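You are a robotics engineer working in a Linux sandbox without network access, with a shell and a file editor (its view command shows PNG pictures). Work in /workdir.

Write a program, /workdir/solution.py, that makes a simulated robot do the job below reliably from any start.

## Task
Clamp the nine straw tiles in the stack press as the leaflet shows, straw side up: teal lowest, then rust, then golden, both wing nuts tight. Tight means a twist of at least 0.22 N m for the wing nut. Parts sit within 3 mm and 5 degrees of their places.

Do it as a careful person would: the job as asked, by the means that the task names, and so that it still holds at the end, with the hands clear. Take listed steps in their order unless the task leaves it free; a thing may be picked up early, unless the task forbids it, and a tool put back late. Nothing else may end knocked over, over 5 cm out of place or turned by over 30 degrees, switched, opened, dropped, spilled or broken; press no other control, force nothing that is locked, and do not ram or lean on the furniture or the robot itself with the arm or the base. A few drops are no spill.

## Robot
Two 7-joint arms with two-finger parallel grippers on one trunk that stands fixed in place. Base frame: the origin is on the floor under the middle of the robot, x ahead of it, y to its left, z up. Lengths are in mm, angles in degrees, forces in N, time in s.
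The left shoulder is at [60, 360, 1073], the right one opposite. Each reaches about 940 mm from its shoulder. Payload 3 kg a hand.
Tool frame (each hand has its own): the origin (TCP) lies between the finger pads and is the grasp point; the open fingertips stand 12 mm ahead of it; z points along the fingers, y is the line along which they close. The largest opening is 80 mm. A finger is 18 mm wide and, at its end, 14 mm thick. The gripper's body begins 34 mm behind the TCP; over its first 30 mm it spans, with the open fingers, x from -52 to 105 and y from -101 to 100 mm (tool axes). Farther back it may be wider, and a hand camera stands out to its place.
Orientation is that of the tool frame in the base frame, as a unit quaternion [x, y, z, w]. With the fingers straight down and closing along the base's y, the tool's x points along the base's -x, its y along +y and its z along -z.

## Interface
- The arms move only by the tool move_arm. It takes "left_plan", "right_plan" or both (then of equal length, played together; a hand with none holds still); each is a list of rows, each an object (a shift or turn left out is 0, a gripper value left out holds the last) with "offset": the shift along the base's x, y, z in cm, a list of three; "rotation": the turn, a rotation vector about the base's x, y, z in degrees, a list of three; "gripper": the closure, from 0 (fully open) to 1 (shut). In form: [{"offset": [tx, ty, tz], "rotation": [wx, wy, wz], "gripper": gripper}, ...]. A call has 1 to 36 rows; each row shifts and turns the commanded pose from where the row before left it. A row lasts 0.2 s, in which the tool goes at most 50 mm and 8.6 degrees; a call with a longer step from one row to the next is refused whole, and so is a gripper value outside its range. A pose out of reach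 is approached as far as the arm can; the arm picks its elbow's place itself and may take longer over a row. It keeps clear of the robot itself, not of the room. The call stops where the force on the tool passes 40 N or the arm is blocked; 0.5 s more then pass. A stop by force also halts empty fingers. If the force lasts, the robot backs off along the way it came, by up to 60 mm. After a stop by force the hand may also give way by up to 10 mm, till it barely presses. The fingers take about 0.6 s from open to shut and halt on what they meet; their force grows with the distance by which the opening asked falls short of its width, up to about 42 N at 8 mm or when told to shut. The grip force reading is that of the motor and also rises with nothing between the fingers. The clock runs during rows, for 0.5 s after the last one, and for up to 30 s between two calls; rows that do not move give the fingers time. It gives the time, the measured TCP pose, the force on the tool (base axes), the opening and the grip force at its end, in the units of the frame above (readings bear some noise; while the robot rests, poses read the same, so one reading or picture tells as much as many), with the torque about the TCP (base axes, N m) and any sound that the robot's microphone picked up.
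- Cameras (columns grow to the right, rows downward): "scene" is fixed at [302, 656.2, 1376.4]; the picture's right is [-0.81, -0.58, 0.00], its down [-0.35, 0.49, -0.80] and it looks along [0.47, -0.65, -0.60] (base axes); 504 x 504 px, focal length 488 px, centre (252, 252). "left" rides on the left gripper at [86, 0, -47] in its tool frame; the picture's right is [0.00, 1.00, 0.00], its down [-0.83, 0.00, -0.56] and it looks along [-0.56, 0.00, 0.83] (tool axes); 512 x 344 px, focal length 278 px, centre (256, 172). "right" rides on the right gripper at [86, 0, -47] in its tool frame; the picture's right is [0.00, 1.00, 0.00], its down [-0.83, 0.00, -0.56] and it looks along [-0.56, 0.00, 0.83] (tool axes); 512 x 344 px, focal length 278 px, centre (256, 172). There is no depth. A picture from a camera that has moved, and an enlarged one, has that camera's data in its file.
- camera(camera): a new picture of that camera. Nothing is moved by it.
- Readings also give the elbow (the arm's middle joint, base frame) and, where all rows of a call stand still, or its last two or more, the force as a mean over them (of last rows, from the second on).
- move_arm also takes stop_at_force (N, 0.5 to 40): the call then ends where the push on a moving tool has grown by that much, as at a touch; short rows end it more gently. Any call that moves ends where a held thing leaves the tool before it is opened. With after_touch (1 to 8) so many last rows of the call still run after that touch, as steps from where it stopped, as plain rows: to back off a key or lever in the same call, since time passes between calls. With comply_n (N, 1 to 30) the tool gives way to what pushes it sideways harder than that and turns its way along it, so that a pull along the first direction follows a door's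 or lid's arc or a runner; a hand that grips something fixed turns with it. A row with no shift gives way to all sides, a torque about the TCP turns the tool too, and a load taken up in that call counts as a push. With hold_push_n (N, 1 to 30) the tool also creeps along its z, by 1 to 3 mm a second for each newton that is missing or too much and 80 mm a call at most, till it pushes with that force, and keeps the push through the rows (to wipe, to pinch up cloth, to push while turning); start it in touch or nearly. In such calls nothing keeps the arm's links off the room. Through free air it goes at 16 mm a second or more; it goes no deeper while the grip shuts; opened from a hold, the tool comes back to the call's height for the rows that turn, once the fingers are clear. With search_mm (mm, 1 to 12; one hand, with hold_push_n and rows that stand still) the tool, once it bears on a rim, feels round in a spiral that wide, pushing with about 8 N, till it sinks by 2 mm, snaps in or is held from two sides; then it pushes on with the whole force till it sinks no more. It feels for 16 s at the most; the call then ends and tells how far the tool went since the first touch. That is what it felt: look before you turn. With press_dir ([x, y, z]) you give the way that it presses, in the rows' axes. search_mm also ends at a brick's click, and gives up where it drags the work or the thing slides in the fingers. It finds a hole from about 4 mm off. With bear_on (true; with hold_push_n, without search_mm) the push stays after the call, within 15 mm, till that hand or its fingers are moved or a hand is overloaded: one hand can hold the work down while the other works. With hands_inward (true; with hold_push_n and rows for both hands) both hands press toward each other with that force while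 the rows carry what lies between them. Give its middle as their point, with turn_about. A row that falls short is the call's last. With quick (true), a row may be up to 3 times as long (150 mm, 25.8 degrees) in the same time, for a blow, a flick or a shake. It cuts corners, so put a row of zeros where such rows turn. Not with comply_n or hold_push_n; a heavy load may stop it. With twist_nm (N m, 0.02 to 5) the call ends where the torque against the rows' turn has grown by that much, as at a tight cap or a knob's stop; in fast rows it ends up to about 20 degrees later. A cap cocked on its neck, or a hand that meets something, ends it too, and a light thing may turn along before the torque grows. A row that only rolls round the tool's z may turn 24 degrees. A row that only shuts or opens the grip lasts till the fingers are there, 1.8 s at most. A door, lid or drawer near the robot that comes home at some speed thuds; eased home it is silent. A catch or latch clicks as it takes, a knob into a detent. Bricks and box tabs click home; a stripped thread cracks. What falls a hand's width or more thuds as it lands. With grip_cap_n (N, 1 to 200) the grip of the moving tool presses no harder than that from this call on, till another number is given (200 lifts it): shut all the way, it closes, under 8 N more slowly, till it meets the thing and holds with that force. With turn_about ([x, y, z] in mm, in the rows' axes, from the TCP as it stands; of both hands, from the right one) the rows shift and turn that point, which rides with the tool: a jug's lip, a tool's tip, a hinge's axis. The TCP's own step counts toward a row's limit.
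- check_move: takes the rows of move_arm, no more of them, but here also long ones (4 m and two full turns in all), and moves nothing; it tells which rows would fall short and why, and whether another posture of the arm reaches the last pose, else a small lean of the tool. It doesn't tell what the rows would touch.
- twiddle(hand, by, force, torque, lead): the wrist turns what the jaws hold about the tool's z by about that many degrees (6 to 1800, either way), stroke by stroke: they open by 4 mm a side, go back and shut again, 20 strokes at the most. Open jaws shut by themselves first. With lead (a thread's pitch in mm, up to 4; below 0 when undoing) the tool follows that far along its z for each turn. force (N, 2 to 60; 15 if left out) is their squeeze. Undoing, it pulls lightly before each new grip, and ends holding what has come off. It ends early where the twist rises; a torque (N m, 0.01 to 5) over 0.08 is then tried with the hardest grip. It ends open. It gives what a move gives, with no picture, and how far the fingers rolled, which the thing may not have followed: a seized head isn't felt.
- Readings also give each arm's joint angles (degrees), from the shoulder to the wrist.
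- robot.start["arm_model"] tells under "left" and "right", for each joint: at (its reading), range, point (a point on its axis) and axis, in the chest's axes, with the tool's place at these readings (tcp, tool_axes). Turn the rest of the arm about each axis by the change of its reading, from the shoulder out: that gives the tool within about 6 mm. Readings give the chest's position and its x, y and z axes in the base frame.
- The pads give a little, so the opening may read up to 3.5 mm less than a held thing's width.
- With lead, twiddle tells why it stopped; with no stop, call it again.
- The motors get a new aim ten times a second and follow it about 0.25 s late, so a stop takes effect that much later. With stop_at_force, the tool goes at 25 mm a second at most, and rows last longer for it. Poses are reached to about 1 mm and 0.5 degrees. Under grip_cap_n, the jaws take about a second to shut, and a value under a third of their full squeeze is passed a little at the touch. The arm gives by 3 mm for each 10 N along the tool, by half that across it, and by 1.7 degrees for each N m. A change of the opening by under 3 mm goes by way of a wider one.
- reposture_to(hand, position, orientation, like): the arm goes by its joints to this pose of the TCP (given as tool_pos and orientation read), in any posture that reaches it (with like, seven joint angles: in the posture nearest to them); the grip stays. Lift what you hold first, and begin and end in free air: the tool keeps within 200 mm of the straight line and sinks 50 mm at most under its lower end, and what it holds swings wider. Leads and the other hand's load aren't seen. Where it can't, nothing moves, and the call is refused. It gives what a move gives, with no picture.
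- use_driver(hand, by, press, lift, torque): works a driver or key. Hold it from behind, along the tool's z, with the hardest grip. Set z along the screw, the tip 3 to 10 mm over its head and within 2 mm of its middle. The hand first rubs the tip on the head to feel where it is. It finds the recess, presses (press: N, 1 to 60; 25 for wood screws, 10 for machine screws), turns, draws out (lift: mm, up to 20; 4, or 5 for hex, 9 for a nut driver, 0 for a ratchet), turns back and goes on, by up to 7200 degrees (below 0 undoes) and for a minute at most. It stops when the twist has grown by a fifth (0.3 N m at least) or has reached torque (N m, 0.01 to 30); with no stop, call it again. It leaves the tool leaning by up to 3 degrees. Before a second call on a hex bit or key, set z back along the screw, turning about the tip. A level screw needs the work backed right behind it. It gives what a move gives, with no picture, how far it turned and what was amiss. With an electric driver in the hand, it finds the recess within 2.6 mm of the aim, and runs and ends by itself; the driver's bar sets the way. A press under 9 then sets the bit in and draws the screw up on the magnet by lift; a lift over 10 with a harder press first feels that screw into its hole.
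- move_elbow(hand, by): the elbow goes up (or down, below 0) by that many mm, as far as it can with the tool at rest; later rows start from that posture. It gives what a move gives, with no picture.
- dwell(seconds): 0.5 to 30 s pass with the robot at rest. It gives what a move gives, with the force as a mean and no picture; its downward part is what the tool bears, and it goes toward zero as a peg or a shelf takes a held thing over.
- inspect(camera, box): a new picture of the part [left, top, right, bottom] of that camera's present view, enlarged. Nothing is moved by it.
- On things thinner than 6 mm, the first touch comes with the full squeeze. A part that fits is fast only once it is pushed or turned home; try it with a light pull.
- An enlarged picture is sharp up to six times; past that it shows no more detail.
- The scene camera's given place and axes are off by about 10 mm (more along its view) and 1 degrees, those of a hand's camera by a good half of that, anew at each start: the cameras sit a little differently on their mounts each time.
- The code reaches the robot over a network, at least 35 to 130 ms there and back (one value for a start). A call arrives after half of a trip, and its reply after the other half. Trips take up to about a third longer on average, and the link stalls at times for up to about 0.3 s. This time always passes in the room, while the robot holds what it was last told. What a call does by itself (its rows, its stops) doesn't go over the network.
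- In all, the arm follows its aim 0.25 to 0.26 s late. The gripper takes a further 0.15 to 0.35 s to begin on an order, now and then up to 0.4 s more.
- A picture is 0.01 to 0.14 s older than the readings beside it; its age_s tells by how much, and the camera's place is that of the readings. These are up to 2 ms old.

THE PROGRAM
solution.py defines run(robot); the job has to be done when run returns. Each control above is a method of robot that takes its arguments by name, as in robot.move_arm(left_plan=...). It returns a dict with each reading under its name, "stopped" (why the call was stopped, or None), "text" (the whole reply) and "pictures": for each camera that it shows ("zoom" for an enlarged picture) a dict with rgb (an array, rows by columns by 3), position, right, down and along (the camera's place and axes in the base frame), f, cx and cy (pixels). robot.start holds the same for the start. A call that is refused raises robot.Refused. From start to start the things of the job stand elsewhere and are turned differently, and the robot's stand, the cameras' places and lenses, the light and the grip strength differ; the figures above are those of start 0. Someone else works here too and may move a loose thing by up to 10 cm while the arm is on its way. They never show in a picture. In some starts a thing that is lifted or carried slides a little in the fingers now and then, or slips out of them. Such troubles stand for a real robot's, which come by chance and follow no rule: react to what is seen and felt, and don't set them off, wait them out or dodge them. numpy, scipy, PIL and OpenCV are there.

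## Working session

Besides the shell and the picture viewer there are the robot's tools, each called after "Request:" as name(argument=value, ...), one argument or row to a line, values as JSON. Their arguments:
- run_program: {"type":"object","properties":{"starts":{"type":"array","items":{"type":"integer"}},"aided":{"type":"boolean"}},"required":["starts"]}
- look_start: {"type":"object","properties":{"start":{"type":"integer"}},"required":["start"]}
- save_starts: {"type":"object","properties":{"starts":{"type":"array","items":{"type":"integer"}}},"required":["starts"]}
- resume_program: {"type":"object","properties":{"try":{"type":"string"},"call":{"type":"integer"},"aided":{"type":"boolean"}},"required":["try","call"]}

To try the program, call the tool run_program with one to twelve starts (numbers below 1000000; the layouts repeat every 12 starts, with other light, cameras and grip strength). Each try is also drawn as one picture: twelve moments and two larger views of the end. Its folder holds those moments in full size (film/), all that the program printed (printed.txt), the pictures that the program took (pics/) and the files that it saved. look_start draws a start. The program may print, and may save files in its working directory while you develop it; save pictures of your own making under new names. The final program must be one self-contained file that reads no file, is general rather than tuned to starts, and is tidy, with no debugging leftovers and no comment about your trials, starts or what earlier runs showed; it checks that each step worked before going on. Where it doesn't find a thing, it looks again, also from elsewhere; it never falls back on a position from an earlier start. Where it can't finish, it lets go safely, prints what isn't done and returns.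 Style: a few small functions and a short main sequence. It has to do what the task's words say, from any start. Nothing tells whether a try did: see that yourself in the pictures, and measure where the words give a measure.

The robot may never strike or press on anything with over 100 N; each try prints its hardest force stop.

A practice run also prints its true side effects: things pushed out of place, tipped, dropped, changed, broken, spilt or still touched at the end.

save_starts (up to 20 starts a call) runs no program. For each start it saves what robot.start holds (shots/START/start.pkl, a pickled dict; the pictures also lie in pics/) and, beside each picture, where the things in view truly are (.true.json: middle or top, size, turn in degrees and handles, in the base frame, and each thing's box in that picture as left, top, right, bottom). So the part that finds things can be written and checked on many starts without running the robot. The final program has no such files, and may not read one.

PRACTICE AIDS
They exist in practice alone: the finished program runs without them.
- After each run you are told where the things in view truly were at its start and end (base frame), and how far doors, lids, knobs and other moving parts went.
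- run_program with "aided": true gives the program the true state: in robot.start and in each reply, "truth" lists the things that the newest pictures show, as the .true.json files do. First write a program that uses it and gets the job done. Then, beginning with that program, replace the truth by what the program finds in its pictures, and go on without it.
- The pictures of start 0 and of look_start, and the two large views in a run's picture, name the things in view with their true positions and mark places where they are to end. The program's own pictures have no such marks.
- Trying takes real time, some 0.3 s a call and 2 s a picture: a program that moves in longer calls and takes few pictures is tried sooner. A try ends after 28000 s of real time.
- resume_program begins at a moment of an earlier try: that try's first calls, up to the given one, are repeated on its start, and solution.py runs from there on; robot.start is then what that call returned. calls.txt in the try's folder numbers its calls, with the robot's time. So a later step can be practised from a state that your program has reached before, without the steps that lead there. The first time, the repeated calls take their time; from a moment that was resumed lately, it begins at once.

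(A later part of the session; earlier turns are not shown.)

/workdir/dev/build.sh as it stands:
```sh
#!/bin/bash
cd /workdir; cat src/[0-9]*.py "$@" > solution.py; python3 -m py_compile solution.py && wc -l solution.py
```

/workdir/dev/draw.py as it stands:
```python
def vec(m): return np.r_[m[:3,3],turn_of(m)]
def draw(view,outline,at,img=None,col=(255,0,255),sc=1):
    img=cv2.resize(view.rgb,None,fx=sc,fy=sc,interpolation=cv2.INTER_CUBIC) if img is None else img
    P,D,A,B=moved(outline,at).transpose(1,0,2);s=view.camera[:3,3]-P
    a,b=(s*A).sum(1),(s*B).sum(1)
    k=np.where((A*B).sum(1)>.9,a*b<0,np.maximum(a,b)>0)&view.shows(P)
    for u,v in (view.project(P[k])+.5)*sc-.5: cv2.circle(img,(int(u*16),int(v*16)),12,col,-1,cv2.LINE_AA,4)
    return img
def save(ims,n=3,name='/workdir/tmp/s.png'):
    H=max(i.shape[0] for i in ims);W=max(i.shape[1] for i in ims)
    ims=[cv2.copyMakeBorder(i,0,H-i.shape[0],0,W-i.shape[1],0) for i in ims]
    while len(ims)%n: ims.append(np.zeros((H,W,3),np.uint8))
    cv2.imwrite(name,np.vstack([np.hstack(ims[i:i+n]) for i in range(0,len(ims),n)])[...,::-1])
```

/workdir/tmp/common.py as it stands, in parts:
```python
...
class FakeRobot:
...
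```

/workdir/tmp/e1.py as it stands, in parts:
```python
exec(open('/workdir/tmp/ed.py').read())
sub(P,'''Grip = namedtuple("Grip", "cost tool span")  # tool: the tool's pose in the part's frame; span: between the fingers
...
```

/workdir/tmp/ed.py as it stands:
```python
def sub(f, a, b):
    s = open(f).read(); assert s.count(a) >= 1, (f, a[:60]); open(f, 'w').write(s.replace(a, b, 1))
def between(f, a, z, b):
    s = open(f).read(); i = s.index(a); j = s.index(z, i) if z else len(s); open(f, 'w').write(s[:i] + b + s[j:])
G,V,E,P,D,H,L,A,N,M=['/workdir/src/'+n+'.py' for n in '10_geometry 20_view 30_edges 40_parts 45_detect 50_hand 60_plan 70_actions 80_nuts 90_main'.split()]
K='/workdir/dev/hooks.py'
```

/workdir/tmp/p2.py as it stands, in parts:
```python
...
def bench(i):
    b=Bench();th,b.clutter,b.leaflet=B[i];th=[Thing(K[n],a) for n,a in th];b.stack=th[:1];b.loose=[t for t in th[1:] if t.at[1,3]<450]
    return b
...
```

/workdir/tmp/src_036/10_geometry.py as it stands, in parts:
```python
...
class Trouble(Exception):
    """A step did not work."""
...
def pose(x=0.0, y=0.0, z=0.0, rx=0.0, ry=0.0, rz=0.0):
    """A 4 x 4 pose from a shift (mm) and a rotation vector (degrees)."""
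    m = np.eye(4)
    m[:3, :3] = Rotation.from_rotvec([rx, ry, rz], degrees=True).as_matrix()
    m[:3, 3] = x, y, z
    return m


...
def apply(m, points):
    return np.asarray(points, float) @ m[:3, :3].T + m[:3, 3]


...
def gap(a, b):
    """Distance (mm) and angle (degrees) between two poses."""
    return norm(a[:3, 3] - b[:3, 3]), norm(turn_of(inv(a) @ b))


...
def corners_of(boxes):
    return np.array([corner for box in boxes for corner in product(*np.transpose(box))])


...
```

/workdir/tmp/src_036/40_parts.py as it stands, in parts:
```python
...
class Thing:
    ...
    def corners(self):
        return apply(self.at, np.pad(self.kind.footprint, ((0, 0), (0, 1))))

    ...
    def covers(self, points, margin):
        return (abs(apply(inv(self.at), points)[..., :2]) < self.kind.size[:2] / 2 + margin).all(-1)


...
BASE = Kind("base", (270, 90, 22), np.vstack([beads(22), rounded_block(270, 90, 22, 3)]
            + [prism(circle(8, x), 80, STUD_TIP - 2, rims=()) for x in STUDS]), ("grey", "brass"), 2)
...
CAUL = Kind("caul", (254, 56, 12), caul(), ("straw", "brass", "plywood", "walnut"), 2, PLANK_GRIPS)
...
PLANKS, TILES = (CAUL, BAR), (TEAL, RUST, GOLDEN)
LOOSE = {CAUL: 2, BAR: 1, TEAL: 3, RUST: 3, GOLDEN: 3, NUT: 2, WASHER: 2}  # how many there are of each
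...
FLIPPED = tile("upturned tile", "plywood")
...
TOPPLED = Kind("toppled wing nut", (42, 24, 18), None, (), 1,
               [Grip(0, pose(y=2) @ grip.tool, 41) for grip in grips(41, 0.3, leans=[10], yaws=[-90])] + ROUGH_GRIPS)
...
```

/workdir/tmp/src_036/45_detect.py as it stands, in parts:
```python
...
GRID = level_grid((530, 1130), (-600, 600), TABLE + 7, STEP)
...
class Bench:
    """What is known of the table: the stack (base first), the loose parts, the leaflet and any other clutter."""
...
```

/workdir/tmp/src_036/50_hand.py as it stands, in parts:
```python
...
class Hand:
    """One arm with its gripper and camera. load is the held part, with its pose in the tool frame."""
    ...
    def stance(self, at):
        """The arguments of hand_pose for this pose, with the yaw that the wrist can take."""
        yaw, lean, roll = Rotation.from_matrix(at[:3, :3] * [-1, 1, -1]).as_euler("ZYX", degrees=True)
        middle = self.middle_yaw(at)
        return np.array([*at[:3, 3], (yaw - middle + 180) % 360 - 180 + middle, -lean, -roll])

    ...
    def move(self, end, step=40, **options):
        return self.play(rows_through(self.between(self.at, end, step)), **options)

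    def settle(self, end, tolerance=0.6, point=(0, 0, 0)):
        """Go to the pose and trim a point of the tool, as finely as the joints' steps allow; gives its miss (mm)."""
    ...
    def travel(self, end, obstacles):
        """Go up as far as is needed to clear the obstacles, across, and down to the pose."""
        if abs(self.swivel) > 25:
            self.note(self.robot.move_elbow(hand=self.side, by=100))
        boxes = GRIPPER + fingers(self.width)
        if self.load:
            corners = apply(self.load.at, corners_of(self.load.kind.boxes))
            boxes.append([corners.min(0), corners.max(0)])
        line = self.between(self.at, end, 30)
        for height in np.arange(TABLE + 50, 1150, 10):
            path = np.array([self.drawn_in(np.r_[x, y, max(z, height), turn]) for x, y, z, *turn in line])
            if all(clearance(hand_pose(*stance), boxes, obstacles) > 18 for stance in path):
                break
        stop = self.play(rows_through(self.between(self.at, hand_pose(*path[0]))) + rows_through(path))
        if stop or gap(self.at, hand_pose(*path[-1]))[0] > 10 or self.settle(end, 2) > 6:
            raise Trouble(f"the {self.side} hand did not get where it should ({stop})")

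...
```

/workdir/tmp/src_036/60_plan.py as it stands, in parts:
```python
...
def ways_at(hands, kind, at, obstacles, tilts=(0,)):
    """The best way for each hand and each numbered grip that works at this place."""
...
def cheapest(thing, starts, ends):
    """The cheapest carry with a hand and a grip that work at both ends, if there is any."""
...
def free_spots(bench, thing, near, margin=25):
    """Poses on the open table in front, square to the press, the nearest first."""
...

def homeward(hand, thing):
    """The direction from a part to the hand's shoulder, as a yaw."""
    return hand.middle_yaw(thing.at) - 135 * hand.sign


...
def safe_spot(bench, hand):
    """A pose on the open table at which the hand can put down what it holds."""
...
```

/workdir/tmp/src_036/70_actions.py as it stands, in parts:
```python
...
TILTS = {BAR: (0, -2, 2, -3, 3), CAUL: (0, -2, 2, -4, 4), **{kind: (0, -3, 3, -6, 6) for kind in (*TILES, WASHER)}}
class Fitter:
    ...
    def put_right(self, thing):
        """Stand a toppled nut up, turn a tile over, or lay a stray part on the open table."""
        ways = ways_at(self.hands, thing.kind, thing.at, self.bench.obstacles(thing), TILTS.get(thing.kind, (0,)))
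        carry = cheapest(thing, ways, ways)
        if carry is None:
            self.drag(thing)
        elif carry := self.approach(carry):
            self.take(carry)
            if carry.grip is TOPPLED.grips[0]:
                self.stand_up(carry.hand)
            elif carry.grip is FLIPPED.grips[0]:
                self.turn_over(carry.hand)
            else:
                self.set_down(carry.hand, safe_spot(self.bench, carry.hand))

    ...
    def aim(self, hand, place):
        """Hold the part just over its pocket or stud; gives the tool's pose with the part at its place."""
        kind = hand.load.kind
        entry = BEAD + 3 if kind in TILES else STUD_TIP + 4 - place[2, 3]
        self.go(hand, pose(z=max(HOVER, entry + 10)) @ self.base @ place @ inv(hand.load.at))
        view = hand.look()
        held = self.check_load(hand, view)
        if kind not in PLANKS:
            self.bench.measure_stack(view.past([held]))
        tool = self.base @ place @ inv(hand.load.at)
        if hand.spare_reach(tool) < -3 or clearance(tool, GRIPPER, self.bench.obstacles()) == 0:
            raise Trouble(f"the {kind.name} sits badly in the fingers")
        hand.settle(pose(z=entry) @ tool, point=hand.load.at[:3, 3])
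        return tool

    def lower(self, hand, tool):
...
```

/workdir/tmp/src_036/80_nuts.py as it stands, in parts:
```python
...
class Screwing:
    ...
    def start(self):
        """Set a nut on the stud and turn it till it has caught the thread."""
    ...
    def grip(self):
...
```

```bash
cd /workdir; cat dev/y.py; cat dev/hooks.py; cat tmp/show.sh; cat src/20_view.py
```

```text
def main(robot):
    n = int(os.getcwd().split('start')[-1])
    if not 400 <= n < 500: return _run(robot)
    rng = np.random.default_rng(n); done = {}; kinds = PLANKS if n >= 450 else (WASHER, NUT)
    aim = Fitter.aim
    def dropping(F, h, place):
        kind = h.load.kind; key = (kind.name, round(place[0, 3] / 50), round(place[2, 3] / 5))
        if kind in kinds and key not in done:
            done[key] = 1
            entry = STUD_TIP + 4 - place[2, 3]
            end = h.stance(pose(z=max(HOVER, entry + 10)) @ F.base @ place @ inv(h.load.at))
            f = min(1, rng.uniform(0.3 if kind in PLANKS else 0.6, 1.25)); s = h.stance(h.at) * (1 - f) + end * f; s[2] = end[2] + 8 * (kind in PLANKS)
            F.go(h, hand_pose(*s)); h.play([{'gripper': 0}] + [{}] * 8); h.asked = 80; h.load = None
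            log('DROP', kind.name, '%.2f' % f, echo=True); h.look(); DEV['limit'] = DEV['clock'] + 450
            raise Trouble('dropped')
        DEV['limit'] = DEV['clock'] + 450
        return aim(F, h, place)
    Fitter.aim = dropping; DEV['troubles'] = 99
    global clamp
    def clamp(F):
        for x in STUDS: persist(F, Screwing(F, x).start)
    _run(robot)
DEV['main'] = main


# ---- dev hooks
import pickle, time, sys, os
exec(open('/workdir/dev/draw.py').read())
np.set_printoptions(precision=1, suppress=True, linewidth=200)
DEV = dict(n=0, clock=0.0, log=open('dev.txt', 'w', buffering=1))
def log(*a, echo=False):
    print('%6.1f' % DEV['clock'], *a, file=DEV['log'])
    if echo: print('%6.1f' % DEV['clock'], *a)
def caller(skip=('play', 'move', 'settle', 'travel', 'go', 'rise', 'roll', 'bear_down', '_play', '_fit', 'refit', 'wrapped', 'set_width', 'shut_on', '<listcomp>', '<genexpr>', '<dictcomp>')):
    f = sys._getframe(2); last = ''
    while f.f_code.co_name in skip: last = f.f_code.co_name; f = f.f_back
    return f.f_code.co_name + '.' + last
_note0, _play0, _fit0 = Hand.note, Hand.play, fit
def _note(self, reply):
    DEV['clock'] = reply.get('clock', DEV['clock']); self.reply = reply
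    t = reply.get('text', '').lower()
    for w in ('crack', 'thud', 'click', 'sound', 'heard'):
        if w in t and DEV['clock'] > 0: log('SOUND', t[max(0, t.index(w) - 40):t.index(w) + 60].replace('\n', ' ')); break
    return _note0(self, reply)
def _play(self, rows, **o):
    t0 = time.time()
    stop = _play0(self, rows, **o)
    if time.time() - t0 > 15: log('SLOW', round(time.time() - t0), caller())
    log(self.side[0], caller(), len(rows), o or '', self.stance(self.at), 'w', self.width, 'F', self.force, 'M', self.moment.round(2).tolist(), 'q', np.int32(self.reply[self.side+'_joint angles']), 'el', np.int32(self.reply[self.side+'_elbow']), (stop or '')[:150])
    if self.side == 'right': DEV['elbow'] = min(DEV.get('elbow', 0), self.reply['right_elbow'][1])
    return stop
def _fit(outline, guess, views, spread, reach, *a, **k):
    at, share = _fit0(outline, guess, views, spread, reach, *a, **k)
    who = caller()
    if not who.startswith(('detect', 'fit_fallen', 'match_nut')):
        DEV['n'] += 1
        log('  fit', DEV['n'], who, 'change', vec(inv(guess) @ at).round(2).tolist(), 'share %.2f' % share, 'at', vec(at))
        cv2.imwrite('fit%03d.jpg' % DEV['n'], draw(views[0], outline, at, sc=2)[..., ::-1], [1, 85])
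        pickle.dump((outline, guess, [(v.rgb, v.f, v.centre, v.camera, v.blockers) for v in views], spread, reach, at, share, who), open('fit%03d.pkl' % DEV['n'], 'wb'))
    return at, share
Hand.note, Hand.play, fit = _note, _play, _fit
def _trouble(self, *a):
    Exception.__init__(self, *a); DEV['troubles'] = DEV.get('troubles', 0) + 1; log('TROUBLE', str(a[0])[:150], echo=DEV['troubles'] < 7)
Trouble.__init__ = _trouble
def wrap(cls, name, before=None, after=None):
    f = getattr(cls, name)
    def wrapped(self, *a, **k):
        if before: before(self, *a)
        r = f(self, *a, **k)
        if after: after(self, r, *a)
        return r
    setattr(cls, name, wrapped)
wrap(Fitter, 'drag', lambda F, t: log('drag', t.kind.name, t.at[:2, 3]))
wrap(Fitter, 'take', lambda F, c: log('carry' if c.final else 'relay', c.thing.kind.name, c.hand.side, round(c.cost), c.hand.stance(c.start @ c.grip.tool), c.hand.stance(c.end @ c.grip.tool) if c.end is not None else ''))
wrap(Fitter, 'lower', None, lambda F, r, h, tool: log('short', h.load.kind.name, round((h.at @ h.load.at - tool @ h.load.at)[2, 3], 1), r))
def _step(F, k, x, z):
    save_state(F, 'state_%d_%d.pkl' % (z, x)); log('STEP', z, x)
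wrap(Fitter, 'add', _step)
def save_state(F, name='state.pkl'):
    b = F.bench; T = lambda ts: [(t.kind.name, t.at) for t in ts]
    pickle.dump((T(b.stack), T(b.loose), b.clutter, b.leaflet, [(h.mount_error, T([h.load] if h.load else []), h.height_error) for h in F.hands]), open(name, 'wb'))
def load_state(F, name):
    K = {k.name: k for k in (BASE, FLIPPED, TOPPLED, *LOOSE)}; T = lambda ts: [Thing(K[n], a) for n, a in ts]; b = F.bench
    s, l, b.clutter, b.leaflet, hs = pickle.load(open(name, 'rb')); b.stack, b.loose = T(s), T(l)
    for h, (e, ld, he) in zip(F.hands, hs): h.mount_error = e; h.load = (T(ld) or [None])[0]; h.height_error = he
wrap(Hand, 'feel_wall', None, lambda h, r, way: log('WALL', r))
wrap(Hand, 'twist', None, lambda h, r: log('TWIST', h.side, '%.2f' % r))
def truth_of(F, h, name, place):
    T = h.robot.camera(camera=h.side).get('truth', [])
    T = [t for t in T if name in t['name']]
    if not T: return None
    t = min(T, key=lambda t: norm(np.array(t['centre']) - place)); return np.array(t['centre']) - place, t['yaw'], t['tilt']
_match0 = match_nut
def match_nut(view, guess):
    r = _match0(view, guess); DEV['n'] += 1; log('  match', DEV['n'], r[0].name, vec(r[1]), '%.2f' % r[2])
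    pickle.dump((None, guess, [(v.rgb, v.f, v.centre, v.camera, v.blockers) for v in [view]], 0, 0, r[1], r[2], 'match'), open('fit%03d.pkl' % DEV['n'], 'wb'))
    return r
wrap(Fitter, 'turn_over', lambda F, h: log('turn over'))
wrap(Fitter, 'stand_up', lambda F, h: log('stand up'))
wrap(Fitter, 'put_right', lambda F, t: log('put right', t.kind.name, vec(t.at)))
wrap(Screwing, 'leave', lambda S: log('NUT', S.hand.side, 'yaw %.0f' % (S.hand.stance(S.hand.at)[3] - S.hand.middle_yaw(S.hand.at)), 'level %.1f' % (S.tool[2, 3] - 755), 'w', S.hand.width))
def _fallen(b, views, kind):
    DEV['n'] += 1; log('FALLEN?', kind.name, DEV['n']); T = lambda ts: [(t.kind.name, t.at) for t in ts]
    pickle.dump((kind.name, [(v.rgb, v.f, v.centre, v.camera, v.blockers) for v in views], T(b.stack), T(b.loose), b.clutter, b.leaflet), open('fallen%03d.pkl' % DEV['n'], 'wb'))
wrap(Bench, 'find_fallen', _fallen)
class Overtime(Exception): pass
_note1 = Hand.note
def _note2(self, reply):
    if reply.get('clock', 0) > DEV.get('limit', 2700): raise Overtime
    return _note1(self, reply)
Hand.note = _note2
_run = run
def run(robot):
    try: DEV.get('main', _run)(robot)
    except Overtime: print('OVERTIME')
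#!/bin/bash
# show.sh run from to [grep -v pattern] [width]
sed 's/ q \[[^]]*\] el \[[^]]*\]//; s/{[^}]*}//; s/ M \[[^]]*\]//; s/stopped in row //; s/(\(left\|right\) hand): //; s/  */ /g' /workdir/runs/$1/dev.txt | awk -v a=$2 -v b=$3 '$1>=a && $1<=b' | grep -v "${4:-survey\|park\|find_fallen}" | cut -c1-${5:-140}


# ---------------------------------------------------------------- pictures

class View:
    """A hand camera's picture, with the camera's pose and the boxes (frame, corners) that block its sight."""

    def __init__(self, picture, blockers):
        self.rgb, self.f = picture["rgb"], picture["f"]
        self.shades = np.log(self.rgb.astype(np.float32) + 40)
        self.centre = np.array([picture["cx"], picture["cy"]]) - 0.5
        self.stated = np.eye(4)
        axes = np.column_stack([picture["right"], picture["down"], picture["along"]])
        self.stated[:3, :3] = Rotation.from_matrix(axes).as_matrix()
        self.stated[:3, 3] = picture["position"]
        self.camera, self.blockers = self.stated, blockers

    def project(self, points):
        q = apply(inv(self.camera), points)
        return q[..., :2] / np.maximum(q[..., 2:], 1.0) * self.f + self.centre

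    def shows(self, points, margin=3):
        """Which points lie in the picture and are not behind a blocker."""
        uv = self.project(points)
        seen = ((uv > margin) & (uv < np.array(self.rgb.shape[1::-1]) - 1 - margin)).all(-1)
        for frame, box in self.blockers:
            seen[seen] = ~hidden(self.camera[:3, 3], points[seen], frame, box)
        return seen

    def past(self, things):
        """The same view, with these things in the way too."""
        view = copy(self)
        view.blockers = self.blockers + [(thing.at, box) for thing in things for box in thing.kind.boxes]
        return view

    def from_above(self, grid):
        """The picture's colours at a grid of places, and where these can be seen."""
        uv = self.project(grid).astype(np.float32)
        return cv2.remap(self.rgb, uv[..., 0], uv[..., 1], cv2.INTER_CUBIC), self.shows(grid)


def find_mount_error(views, table_z):
    """The camera's offset on its mount: the one with which rays to the same features meet."""
    step = 0.6
    grid = level_grid((560, 1000), (-300, 300), table_z + 15, step)
    sift, found = cv2.SIFT_create(contrastThreshold=0.015), []
    for view in views:
        colours, seen = view.from_above(grid)
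        seen = cv2.erode(seen.astype(np.uint8), np.ones((15, 15), np.uint8))
        keys, codes = sift.detectAndCompute(cv2.cvtColor(colours, cv2.COLOR_RGB2GRAY), seen)
        found.append((grid[0, 0] + [[(k.pt[0] - 0.25) * step, (k.pt[1] - 0.25) * step, 0] for k in keys], codes))
    pairs = []
    for i in range(len(views)):
        for j in range(i):
            for best, second in cv2.BFMatcher().knnMatch(found[i][1], found[j][1], k=2):
                a, b = found[i][0][best.queryIdx], found[j][0][best.trainIdx]
                if best.distance < 0.75 * second.distance and norm(a - b) < 40:
                    pairs.append([(i, *apply(inv(views[i].camera), a)), (j, *apply(inv(views[j].camera), b))])
    pairs = np.array(pairs)
    stated = np.array([view.stated for view in views])[pairs[..., 0].astype(int)]

    def misses(error):
        cameras = stated @ pose(*error)
        rays = np.einsum("nkij,nkj->nki", cameras[..., :3, :3], pairs[..., 1:])
        across = np.cross(rays[:, 0], rays[:, 1])
        return ((cameras[:, 0, :3, 3] - cameras[:, 1, :3, 3]) * across).sum(1) / norm(across, axis=1)

    error = np.zeros(6)
    for scale in (2.0, 0.5, 0.2):
        error = least_squares(misses, error, loss="cauchy", f_scale=scale).x
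    return pose(*error), int((abs(misses(error)) < 0.3).sum())
```

```bash
cd /workdir; cat > tmp/e37.py <<'EOF'
exec(open('/workdir/tmp/ed.py').read())
sub(H, '''            corners = apply(self.load.at, corners_of(self.load.kind.boxes))
            boxes.append([corners.min(0), corners.max(0)])
''', '''            corners = apply(self.load.at, corners_of(self.load.kind.boxes))
            droop = 20 if self.load.kind in PLANKS else 0
            boxes.append([corners.min(0), corners.max(0) + [0, 0, droop]])
''')
sub(A, '''        hand.settle(pose(z=entry) @ tool, point=hand.load.at[:3, 3])
        return tool
''', '''        over = pose(z=entry) @ tool
        if hand.move(over, 5, stop_at_force=6) and gap(hand.at, over)[0] > 5:
            raise Trouble(f"something is in the way of the {kind.name}")
        hand.settle(over, point=hand.load.at[:3, 3])
        return tool
''')
EOF
python3 tmp/e37.py
# how far does aim's last leg go, and in which direction, per kind? any rotation?
python3 - <<'EOF'
import re,glob,numpy as np
rows=[]
for f in sorted(glob.glob('/workdir/runs/034_start[78]*/dev.txt')+glob.glob('/workdir/runs/029_start[56]*/dev.txt')):
    kind=None;prev=None
    for l in open(f):
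        m=re.search(r' carry (\w+)',l)
        if m: kind=m.group(1)
        m=re.match(r'\s*([\d.]+) ([lr]) (\S+) (\d+) .*?\[([^\]]*)\] w ([\d.]+) F \[([^\]]*)\]',l)
        if not m: continue
        try: s=np.array(m.group(5).split(),float); F=np.array(m.group(7).split(),float)
        except: continue
        if m.group(3)=='aim.settle' and prev is not None and prev[0]=='aim.go': rows.append((kind,s-prev[1],np.linalg.norm(F)))
        prev=(m.group(3),s)
np.set_printoptions(precision=1,suppress=True)
for k in sorted({r[0] for r in rows}):
    d=np.array([r[1] for r in rows if r[0]==k]); print(k,len(d),d.min(0),d.max(0),max(r[2] for r in rows if r[0]==k).round(1))
EOF
grep -l "no room" runs/036_*/dev.txt; ls runs/036_start45*/ | grep -v "^fit" | head -60
```

```text
caul 35 [ -1.8  -2.1 -13.1  -0.9  -1.3  -0.6] [ 2.3  2.1 -8.5  0.5  1.3  0.7] 1.8
golden 51 [ -3.1  -2.5 -43.   -1.1  -0.5  -0.8] [  3.5   4.6 -37.7   1.    0.5   0.7] 0.8
pressure 17 [ -1.8  -1.2 -11.2  -0.6  -0.9  -0.4] [ 1.7  3.1 -8.8  0.7  1.9  0.3] 2.1
rust 51 [ -2.3  -2.  -43.2  -0.6  -0.6  -0.8] [  3.4   3.3 -36.2   0.6   0.6   0.7] 1.0
teal 54 [ -3.5  -2.5 -42.9  -0.7  -0.6  -0.7] [  3.2   2.2 -37.8   0.8   0.4   0.7] 0.9
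washer 36 [ -3.3  -3.1 -27.8  -0.9  -0.6  -0.7] [  2.1   3.2 -23.4   0.6   0.5   0.7] 1.0
wing 34 [ -4.9  -1.9 -44.2  -0.6  -0.6  -0.6] [  3.6   2.4 -39.2   1.1   0.6   0.6] 4.4
runs/036_start452/dev.txt
runs/036_start456/dev.txt
runs/036_start451/:
calls.txt
dev.txt
fallen037.pkl
fallen078.pkl
fallen079.pkl
fallen080.pkl
fallen081.pkl
fallen082.pkl
fallen083.pkl
fallen084.pkl
film
film.png
pics
printed.txt
solution.py
state_22_-60.pkl
state_22_0.pkl
state_22_60.pkl
state_32_0.pkl
state_44_-60.pkl
state_44_0.pkl
state_44_60.pkl
state_54_0.pkl

runs/036_start452/:
calls.txt
dev.txt
fallen039.pkl
fallen042.pkl
fallen053.pkl
film
film.png
pics
printed.txt
solution.py
state_22_-60.pkl
state_22_0.pkl
state_22_60.pkl
state_32_0.pkl

runs/036_start454/:
calls.txt
dev.txt
film
film.png
pics
printed.txt
solution.py
state_22_-60.pkl
state_22_0.pkl
state_22_60.pkl
state_32_0.pkl
state_44_-60.pkl
state_44_0.pkl
state_44_60.pkl

runs/036_start455/:
calls.txt
dev.txt
```

```bash
cd /workdir; for s in 452 456; do echo == $s; grep -E "DROP|TROUBLE|put right|FALLEN|carry|relay|drag " runs/036_start$s/dev.txt | sed 's/  */ /g' | cut -c1-170 | awk '/DROP/{p=1} p' | head -14; done; cat tmp/common.py | head -40; sed -n 1,40p tmp/rl.py
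```

```text
== 452
 331.0 DROP caul 1.00
 331.0 TROUBLE dropped
 385.9 FALLEN? caul 39
 385.9 put right caul [776. -35.3 770.6 0.6 0.2 79.1]
 407.2 carry caul right 12 [ 763. -101.8 786.6 79.2 -9.8 -0.6] [ 763.3 -102.1 785.7 79.2 -9.8 -0.6]
 417.7 TROUBLE the right hand did not get where it should (stopped in row 4 (right hand): the held thing left the tool; the commanded pose is now the measured one)
 473.5 FALLEN? caul 42
 494.9 carry caul left 22 [727.1 395.3 754.1 -95.4 0. -0. ] [ 786.1 22.2 786.9 -100.9 0. -2. ]
 627.6 TROUBLE the caul does not go down
 694.2 FALLEN? caul 53
 694.2 put right caul [773.5 -36.9 770.4 0.6 0.3 77.9]
 715.5 carry caul right 12 [760.8 -95.3 785.4 77.9 0.1 -0.6] [761.1 -95.6 784.2 77.9 0.1 -0.6]
 723.5 TROUBLE there is no room for the caul
 723.5 TROUBLE there is no room for the caul
== 456
 266.4 DROP caul 0.75
 266.4 TROUBLE dropped
 326.1 FALLEN? caul 37
 326.1 put right caul [727.2 56.3 757.5 -23.3 -20.7 90. ]
 344.1 carry caul right 36 [721. -26.8 775.8 100.6 15.9 28. ] [721.8 -27.3 776.1 100.4 15.9 27. ]
 379.7 carry caul right 50 [596. 163.8 755.3 88. -10. 0. ] [774.8 -85.1 788.8 88.3 -10. -4.1]
 396.0 DROP caul 0.73
 396.0 TROUBLE dropped
 452.4 FALLEN? caul 44
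 452.4 put right caul [717.6 62.6 755.9 -20.1 -16.5 91. ]
 471.4 carry caul right 20 [712.1 17.1 772.9 83.6 -20.5 24.5] [712.6 17.3 773.1 83.5 -21. 24.8]
 480.6 TROUBLE there is no room for the caul
 480.6 TROUBLE there is no room for the caul
 480.6 TROUBLE there is no room for the caul
import glob,pickle,json,sys,time
for f in sorted(glob.glob('/workdir/src/[0-9]*.py')): exec(compile(open(f).read(),f,'exec'))
np.set_printoptions(precision=2,suppress=True,linewidth=170)
def toolof(r,h):
    m=np.eye(4);m[:3,:3]=Rotation.from_quat(r[h+'_orientation']).as_matrix();m[:3,3]=r[h+'_tool_pos'];return m
def mkview(p,tool,width,err):
    v=View(p,[(tool,box+[[-2],[2]]) for box in fingers(width+2)]);v.camera=v.stated@err;return v
def load6(i,h,err=np.eye(4),pre='v'):
    return [mkview(p,toolof(r,h),r[h+'_width'],err) for t,hh,r,p in pickle.load(open(f'/workdir/runs/006_start{i}/log.pkl','rb')) if p is not None and hh==h and t.startswith(pre)]
def truth(i):
    T={}
    for c in ('scene','left','right'):
        for t in json.load(open(f'/workdir/shots/{i}/pics/000_{c}.true.json'))['things']: T[(t['name'],tuple(t['centre']))]=t
    for t in pickle.load(open(f'/workdir/runs/006_start{i}/truth.pkl','rb')): T[(t['name'],tuple(t['centre']))]=t
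    return list(T.values())
exec(open('/workdir/dev/draw.py').read())
class FakeRobot:
    def __init__(s,i): s.start=pickle.load(open(f'/workdir/shots/{i}/start.pkl','rb'))
def loadfit(f):
    o,g,vs,sp,re,at,sh,who=pickle.load(open(f,'rb'));views=[]
    for rgb,ff,c,cam,bl in vs:
        v=View.__new__(View);v.rgb,v.f,v.centre,v.camera,v.blockers=rgb,ff,c,cam,bl;v.shades=np.log(rgb.astype(np.float32)+40);views.append(v)
    return o,g,views,sp,re,at,sh,who
def load_bench(f):
    K={k.name:k for k in (BASE,TOPPLED,FLIPPED,*LOOSE)};T=lambda ts:[Thing(K[n],a) for n,a in ts];b=Bench()
    s,l,b.clutter,b.leaflet,hs=pickle.load(open(f,'rb'));b.stack,b.loose=T(s),T(l);return b
exec(open('/workdir/tmp/common.py').read())
src={0:'024_start24',1:'024_start37',2:'023_start26',3:'023_start27',4:'024_start28',5:'024_start41',6:'024_start30',7:'023_start31',8:'024_start32',9:'024_start33',10:'024_start34',11:'024_start35'}
B=[load_bench(f'/workdir/runs/{d}/state_22_0.pkl') for d in src.values()]
def sample(seed):
    rng=np.random.default_rng(seed)
    while True:
        b=Bench(); b.leaflet=B[rng.integers(12)].leaflet; b.start_stack(pose(rng.uniform(754,798),rng.uniform(-42,20),TABLE,rz=rng.uniform(-107,-73)))
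        lf=leaflet_face(b.leaflet)
        if b.stack[0].covers(lf,25).any(): continue
        ok=True
        for kind,n in LOOSE.items():
            pool=[t for x in B for t in x.loose if t.kind is kind]
            for _ in range(n):
                for k in range(200):
                    t=pool[rng.integers(len(pool))]; t=Thing(kind,pose(*(t.at[:2,3]+rng.uniform(-15,15,2)),TABLE,rz=yaw_of(t.at)+rng.uniform(-8,8)))
                    if t.corners()[:,0].min()>552 and not t.covers(b.obstacles(),18).any(): b.loose.append(t); break
                else: ok=False
        if ok: return b
def job(b,hands):
    notes=[]; base=b.stack[0].at
    def fetch(kind,ends):
        if not ends: raise Trouble('no ends')
        for _ in range(6):
            things=[t for t in b.loose if t.kind is kind]
            carry=min(filter(None,(plan_carry(b,hands,t,ends) for t in things)),key=lambda c:c.cost,default=None)
            if carry is None:
                t=things[0]; hand=min(hands,key=lambda h:norm(t.at[:3,3]-h.shoulder)); tool,shift=plan_drag(b,hand,t); notes.append('drag '+kind.name[:4]); t.at=pose(*shift)@t.at
            elif carry.final:
                if carry.cost>55: notes.append('%s cost %d'%(kind.name[:4],carry.cost))
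                b.loose.remove(carry.thing); return
            else: notes.append('relay '+kind.name[:4]); carry.thing.at=carry.end
        raise Trouble('loop')
    try:
        for kind,x,z in layers():
            fetch(kind,ways_at(hands,kind,base@pose(x,0,z),b.obstacles(),TILTS[kind])); b.stack.append(Thing(kind,base@pose(x,0,z)))
        for x in STUDS:
            kind,z=NUT,0; tip=pose(*apply(base,[x,0,STUD_TIP])); hand=min(hands,key=lambda h:norm(tip[:3,3]-h.shoulder)); tip=tip@pose(rz=hand.middle_yaw(tip)+110)
            sp=hand.spare_reach(hand_pose(*tip[:2,3],910,hand.middle_yaw(tip)))
            if sp<0: notes.append('STUD %d'%sp)
            room=min(clearance(hand_pose(*tip[:2,3],857,hand.middle_yaw(tip)+d),GRIPPER+fingers(56),leaflet_face(b.leaflet)) for d in range(-125,135,10))
```

```bash
cd /workdir; cat > tmp/e38.py <<'EOF'
exec(open('/workdir/tmp/ed.py').read())
sub(L, '''def homeward(hand, thing):''', '''def plan_rescue(bench, hands, thing):
    """A carry for a stray part; for a plank, if possible, in a grip that also works where there is room for it."""
    obstacles = bench.obstacles(thing)
    starts = ways_at(hands, thing.kind, thing.at, obstacles, TILTS.get(thing.kind, (0,)))
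    spots = islice(free_spots(bench, thing, thing.at[:3, 3], 15), 20) if thing.kind in PLANKS else ()
    carries = (cheapest(thing, starts, ways_at(hands, thing.kind, spot, obstacles)) for spot in spots)
    return min(filter(None, carries), key=lambda carry: carry.cost, default=cheapest(thing, starts, starts))


def homeward(hand, thing):''')
sub(A, '''        ways = ways_at(self.hands, thing.kind, thing.at, self.bench.obstacles(thing), TILTS.get(thing.kind, (0,)))
        carry = cheapest(thing, ways, ways)
''', '''        carry = plan_rescue(self.bench, self.hands, thing)
''')
EOF
python3 tmp/e38.py
cat > tmp/t38.py <<'EOF'
exec(open('/workdir/tmp/common.py').read())
K={k.name:k for k in (BASE,TOPPLED,FLIPPED,*LOOSE)};T=lambda ts:[Thing(K[n],a) for n,a in ts]
r=FakeRobot(0); hands=Hand(r,'left'),Hand(r,'right')
for f,at in [('452/fallen039',(776,-35.3,770.6,.6,.2,79.1)),('452/fallen053',(773.5,-36.9,770.4,.6,.3,77.9)),('456/fallen037',(727.2,56.3,757.5,-23.3,-20.7,90)),('456/fallen044',(717.6,62.6,755.9,-20.1,-16.5,91))]:
    name,vs,s,l,cl,lf=pickle.load(open(f'/workdir/runs/036_start{f}.pkl','rb'))
    b=Bench(); b.stack,b.loose,b.clutter,b.leaflet=T(s),T(l),cl,lf
    thing=Thing(CAUL,pose(*at)); b.loose.append(thing)
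    b.clutter[thing.covers(GRID,70)]=b.clutter[thing.covers(GRID,70)].clip(0,10); b.clutter[thing.covers(GRID,8)]=0
    t0=time.time(); c=plan_rescue(b,hands,thing); t1=time.time()-t0
    b.loose.remove(thing); c.hand.load=Thing(CAUL,inv(c.grip.tool))
    try: sp=safe_spot(b,c.hand)[:2,3]
    except Trouble as e: sp=e
    print(f,c.hand.side,round(c.cost),c.hand.stance(c.start@c.grip.tool),c.end[:3,3],sp,'%.1fs'%t1)
EOF
python3 tmp/t38.py
```

```text
452/fallen039 right 11 [764.77 -94.29 784.38  79.1    0.21  -0.54] [620. 200. 740.] [600. 210.] 1.1s
452/fallen053 left 21 [ 785.75   21.8   785.51 -102.1    -0.13   -1.39] [720. 300. 740.] [720. 330.] 0.9s
456/fallen037 right 26 [721.78 -27.36 776.08 100.43  15.89  27.  ] [620. 240. 740.] [600. 240.] 1.1s
456/fallen044 right 18 [713.85  -8.9  773.41  95.79   6.5   23.29] [640. 240. 740.] [600. 240.] 1.2s
```

```bash
cd /workdir; dev/build.sh; awk 'length>120' solution.py | wc -l; python3 -m pyflakes solution.py 2>&1 | head; grep -n "open(\|pickle\|DEV\|truth" solution.py; cp -r src tmp/src_037; cp solution.py tmp/solution_037.py; ls runs | sed 's/.*start//' | sort -nu | tr '\n' ' '
```

```text
1445 solution.py
0
python3.13: No module named pyflakes
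0 1 2 3 4 5 6 7 8 9 10 11 12 13 14 15 16 17 18 19 20 21 22 23 24 25 26 27 28 29 30 31 32 33 34 35 37 41 44 45 46 47 48 49 50 51 52 53 54 56 57 58 59 60 61 62 63 64 65 66 67 68 69 70 71 72 73 74 75 76 77 78 79 80 81 82 83 84 85 100 101 102 104 105 107 110 111 113 118 120 121 125 200 202 203 206 207 211 212 304 308 317 400 401 402 403 404 405 451 452 454 455 456 457 
```

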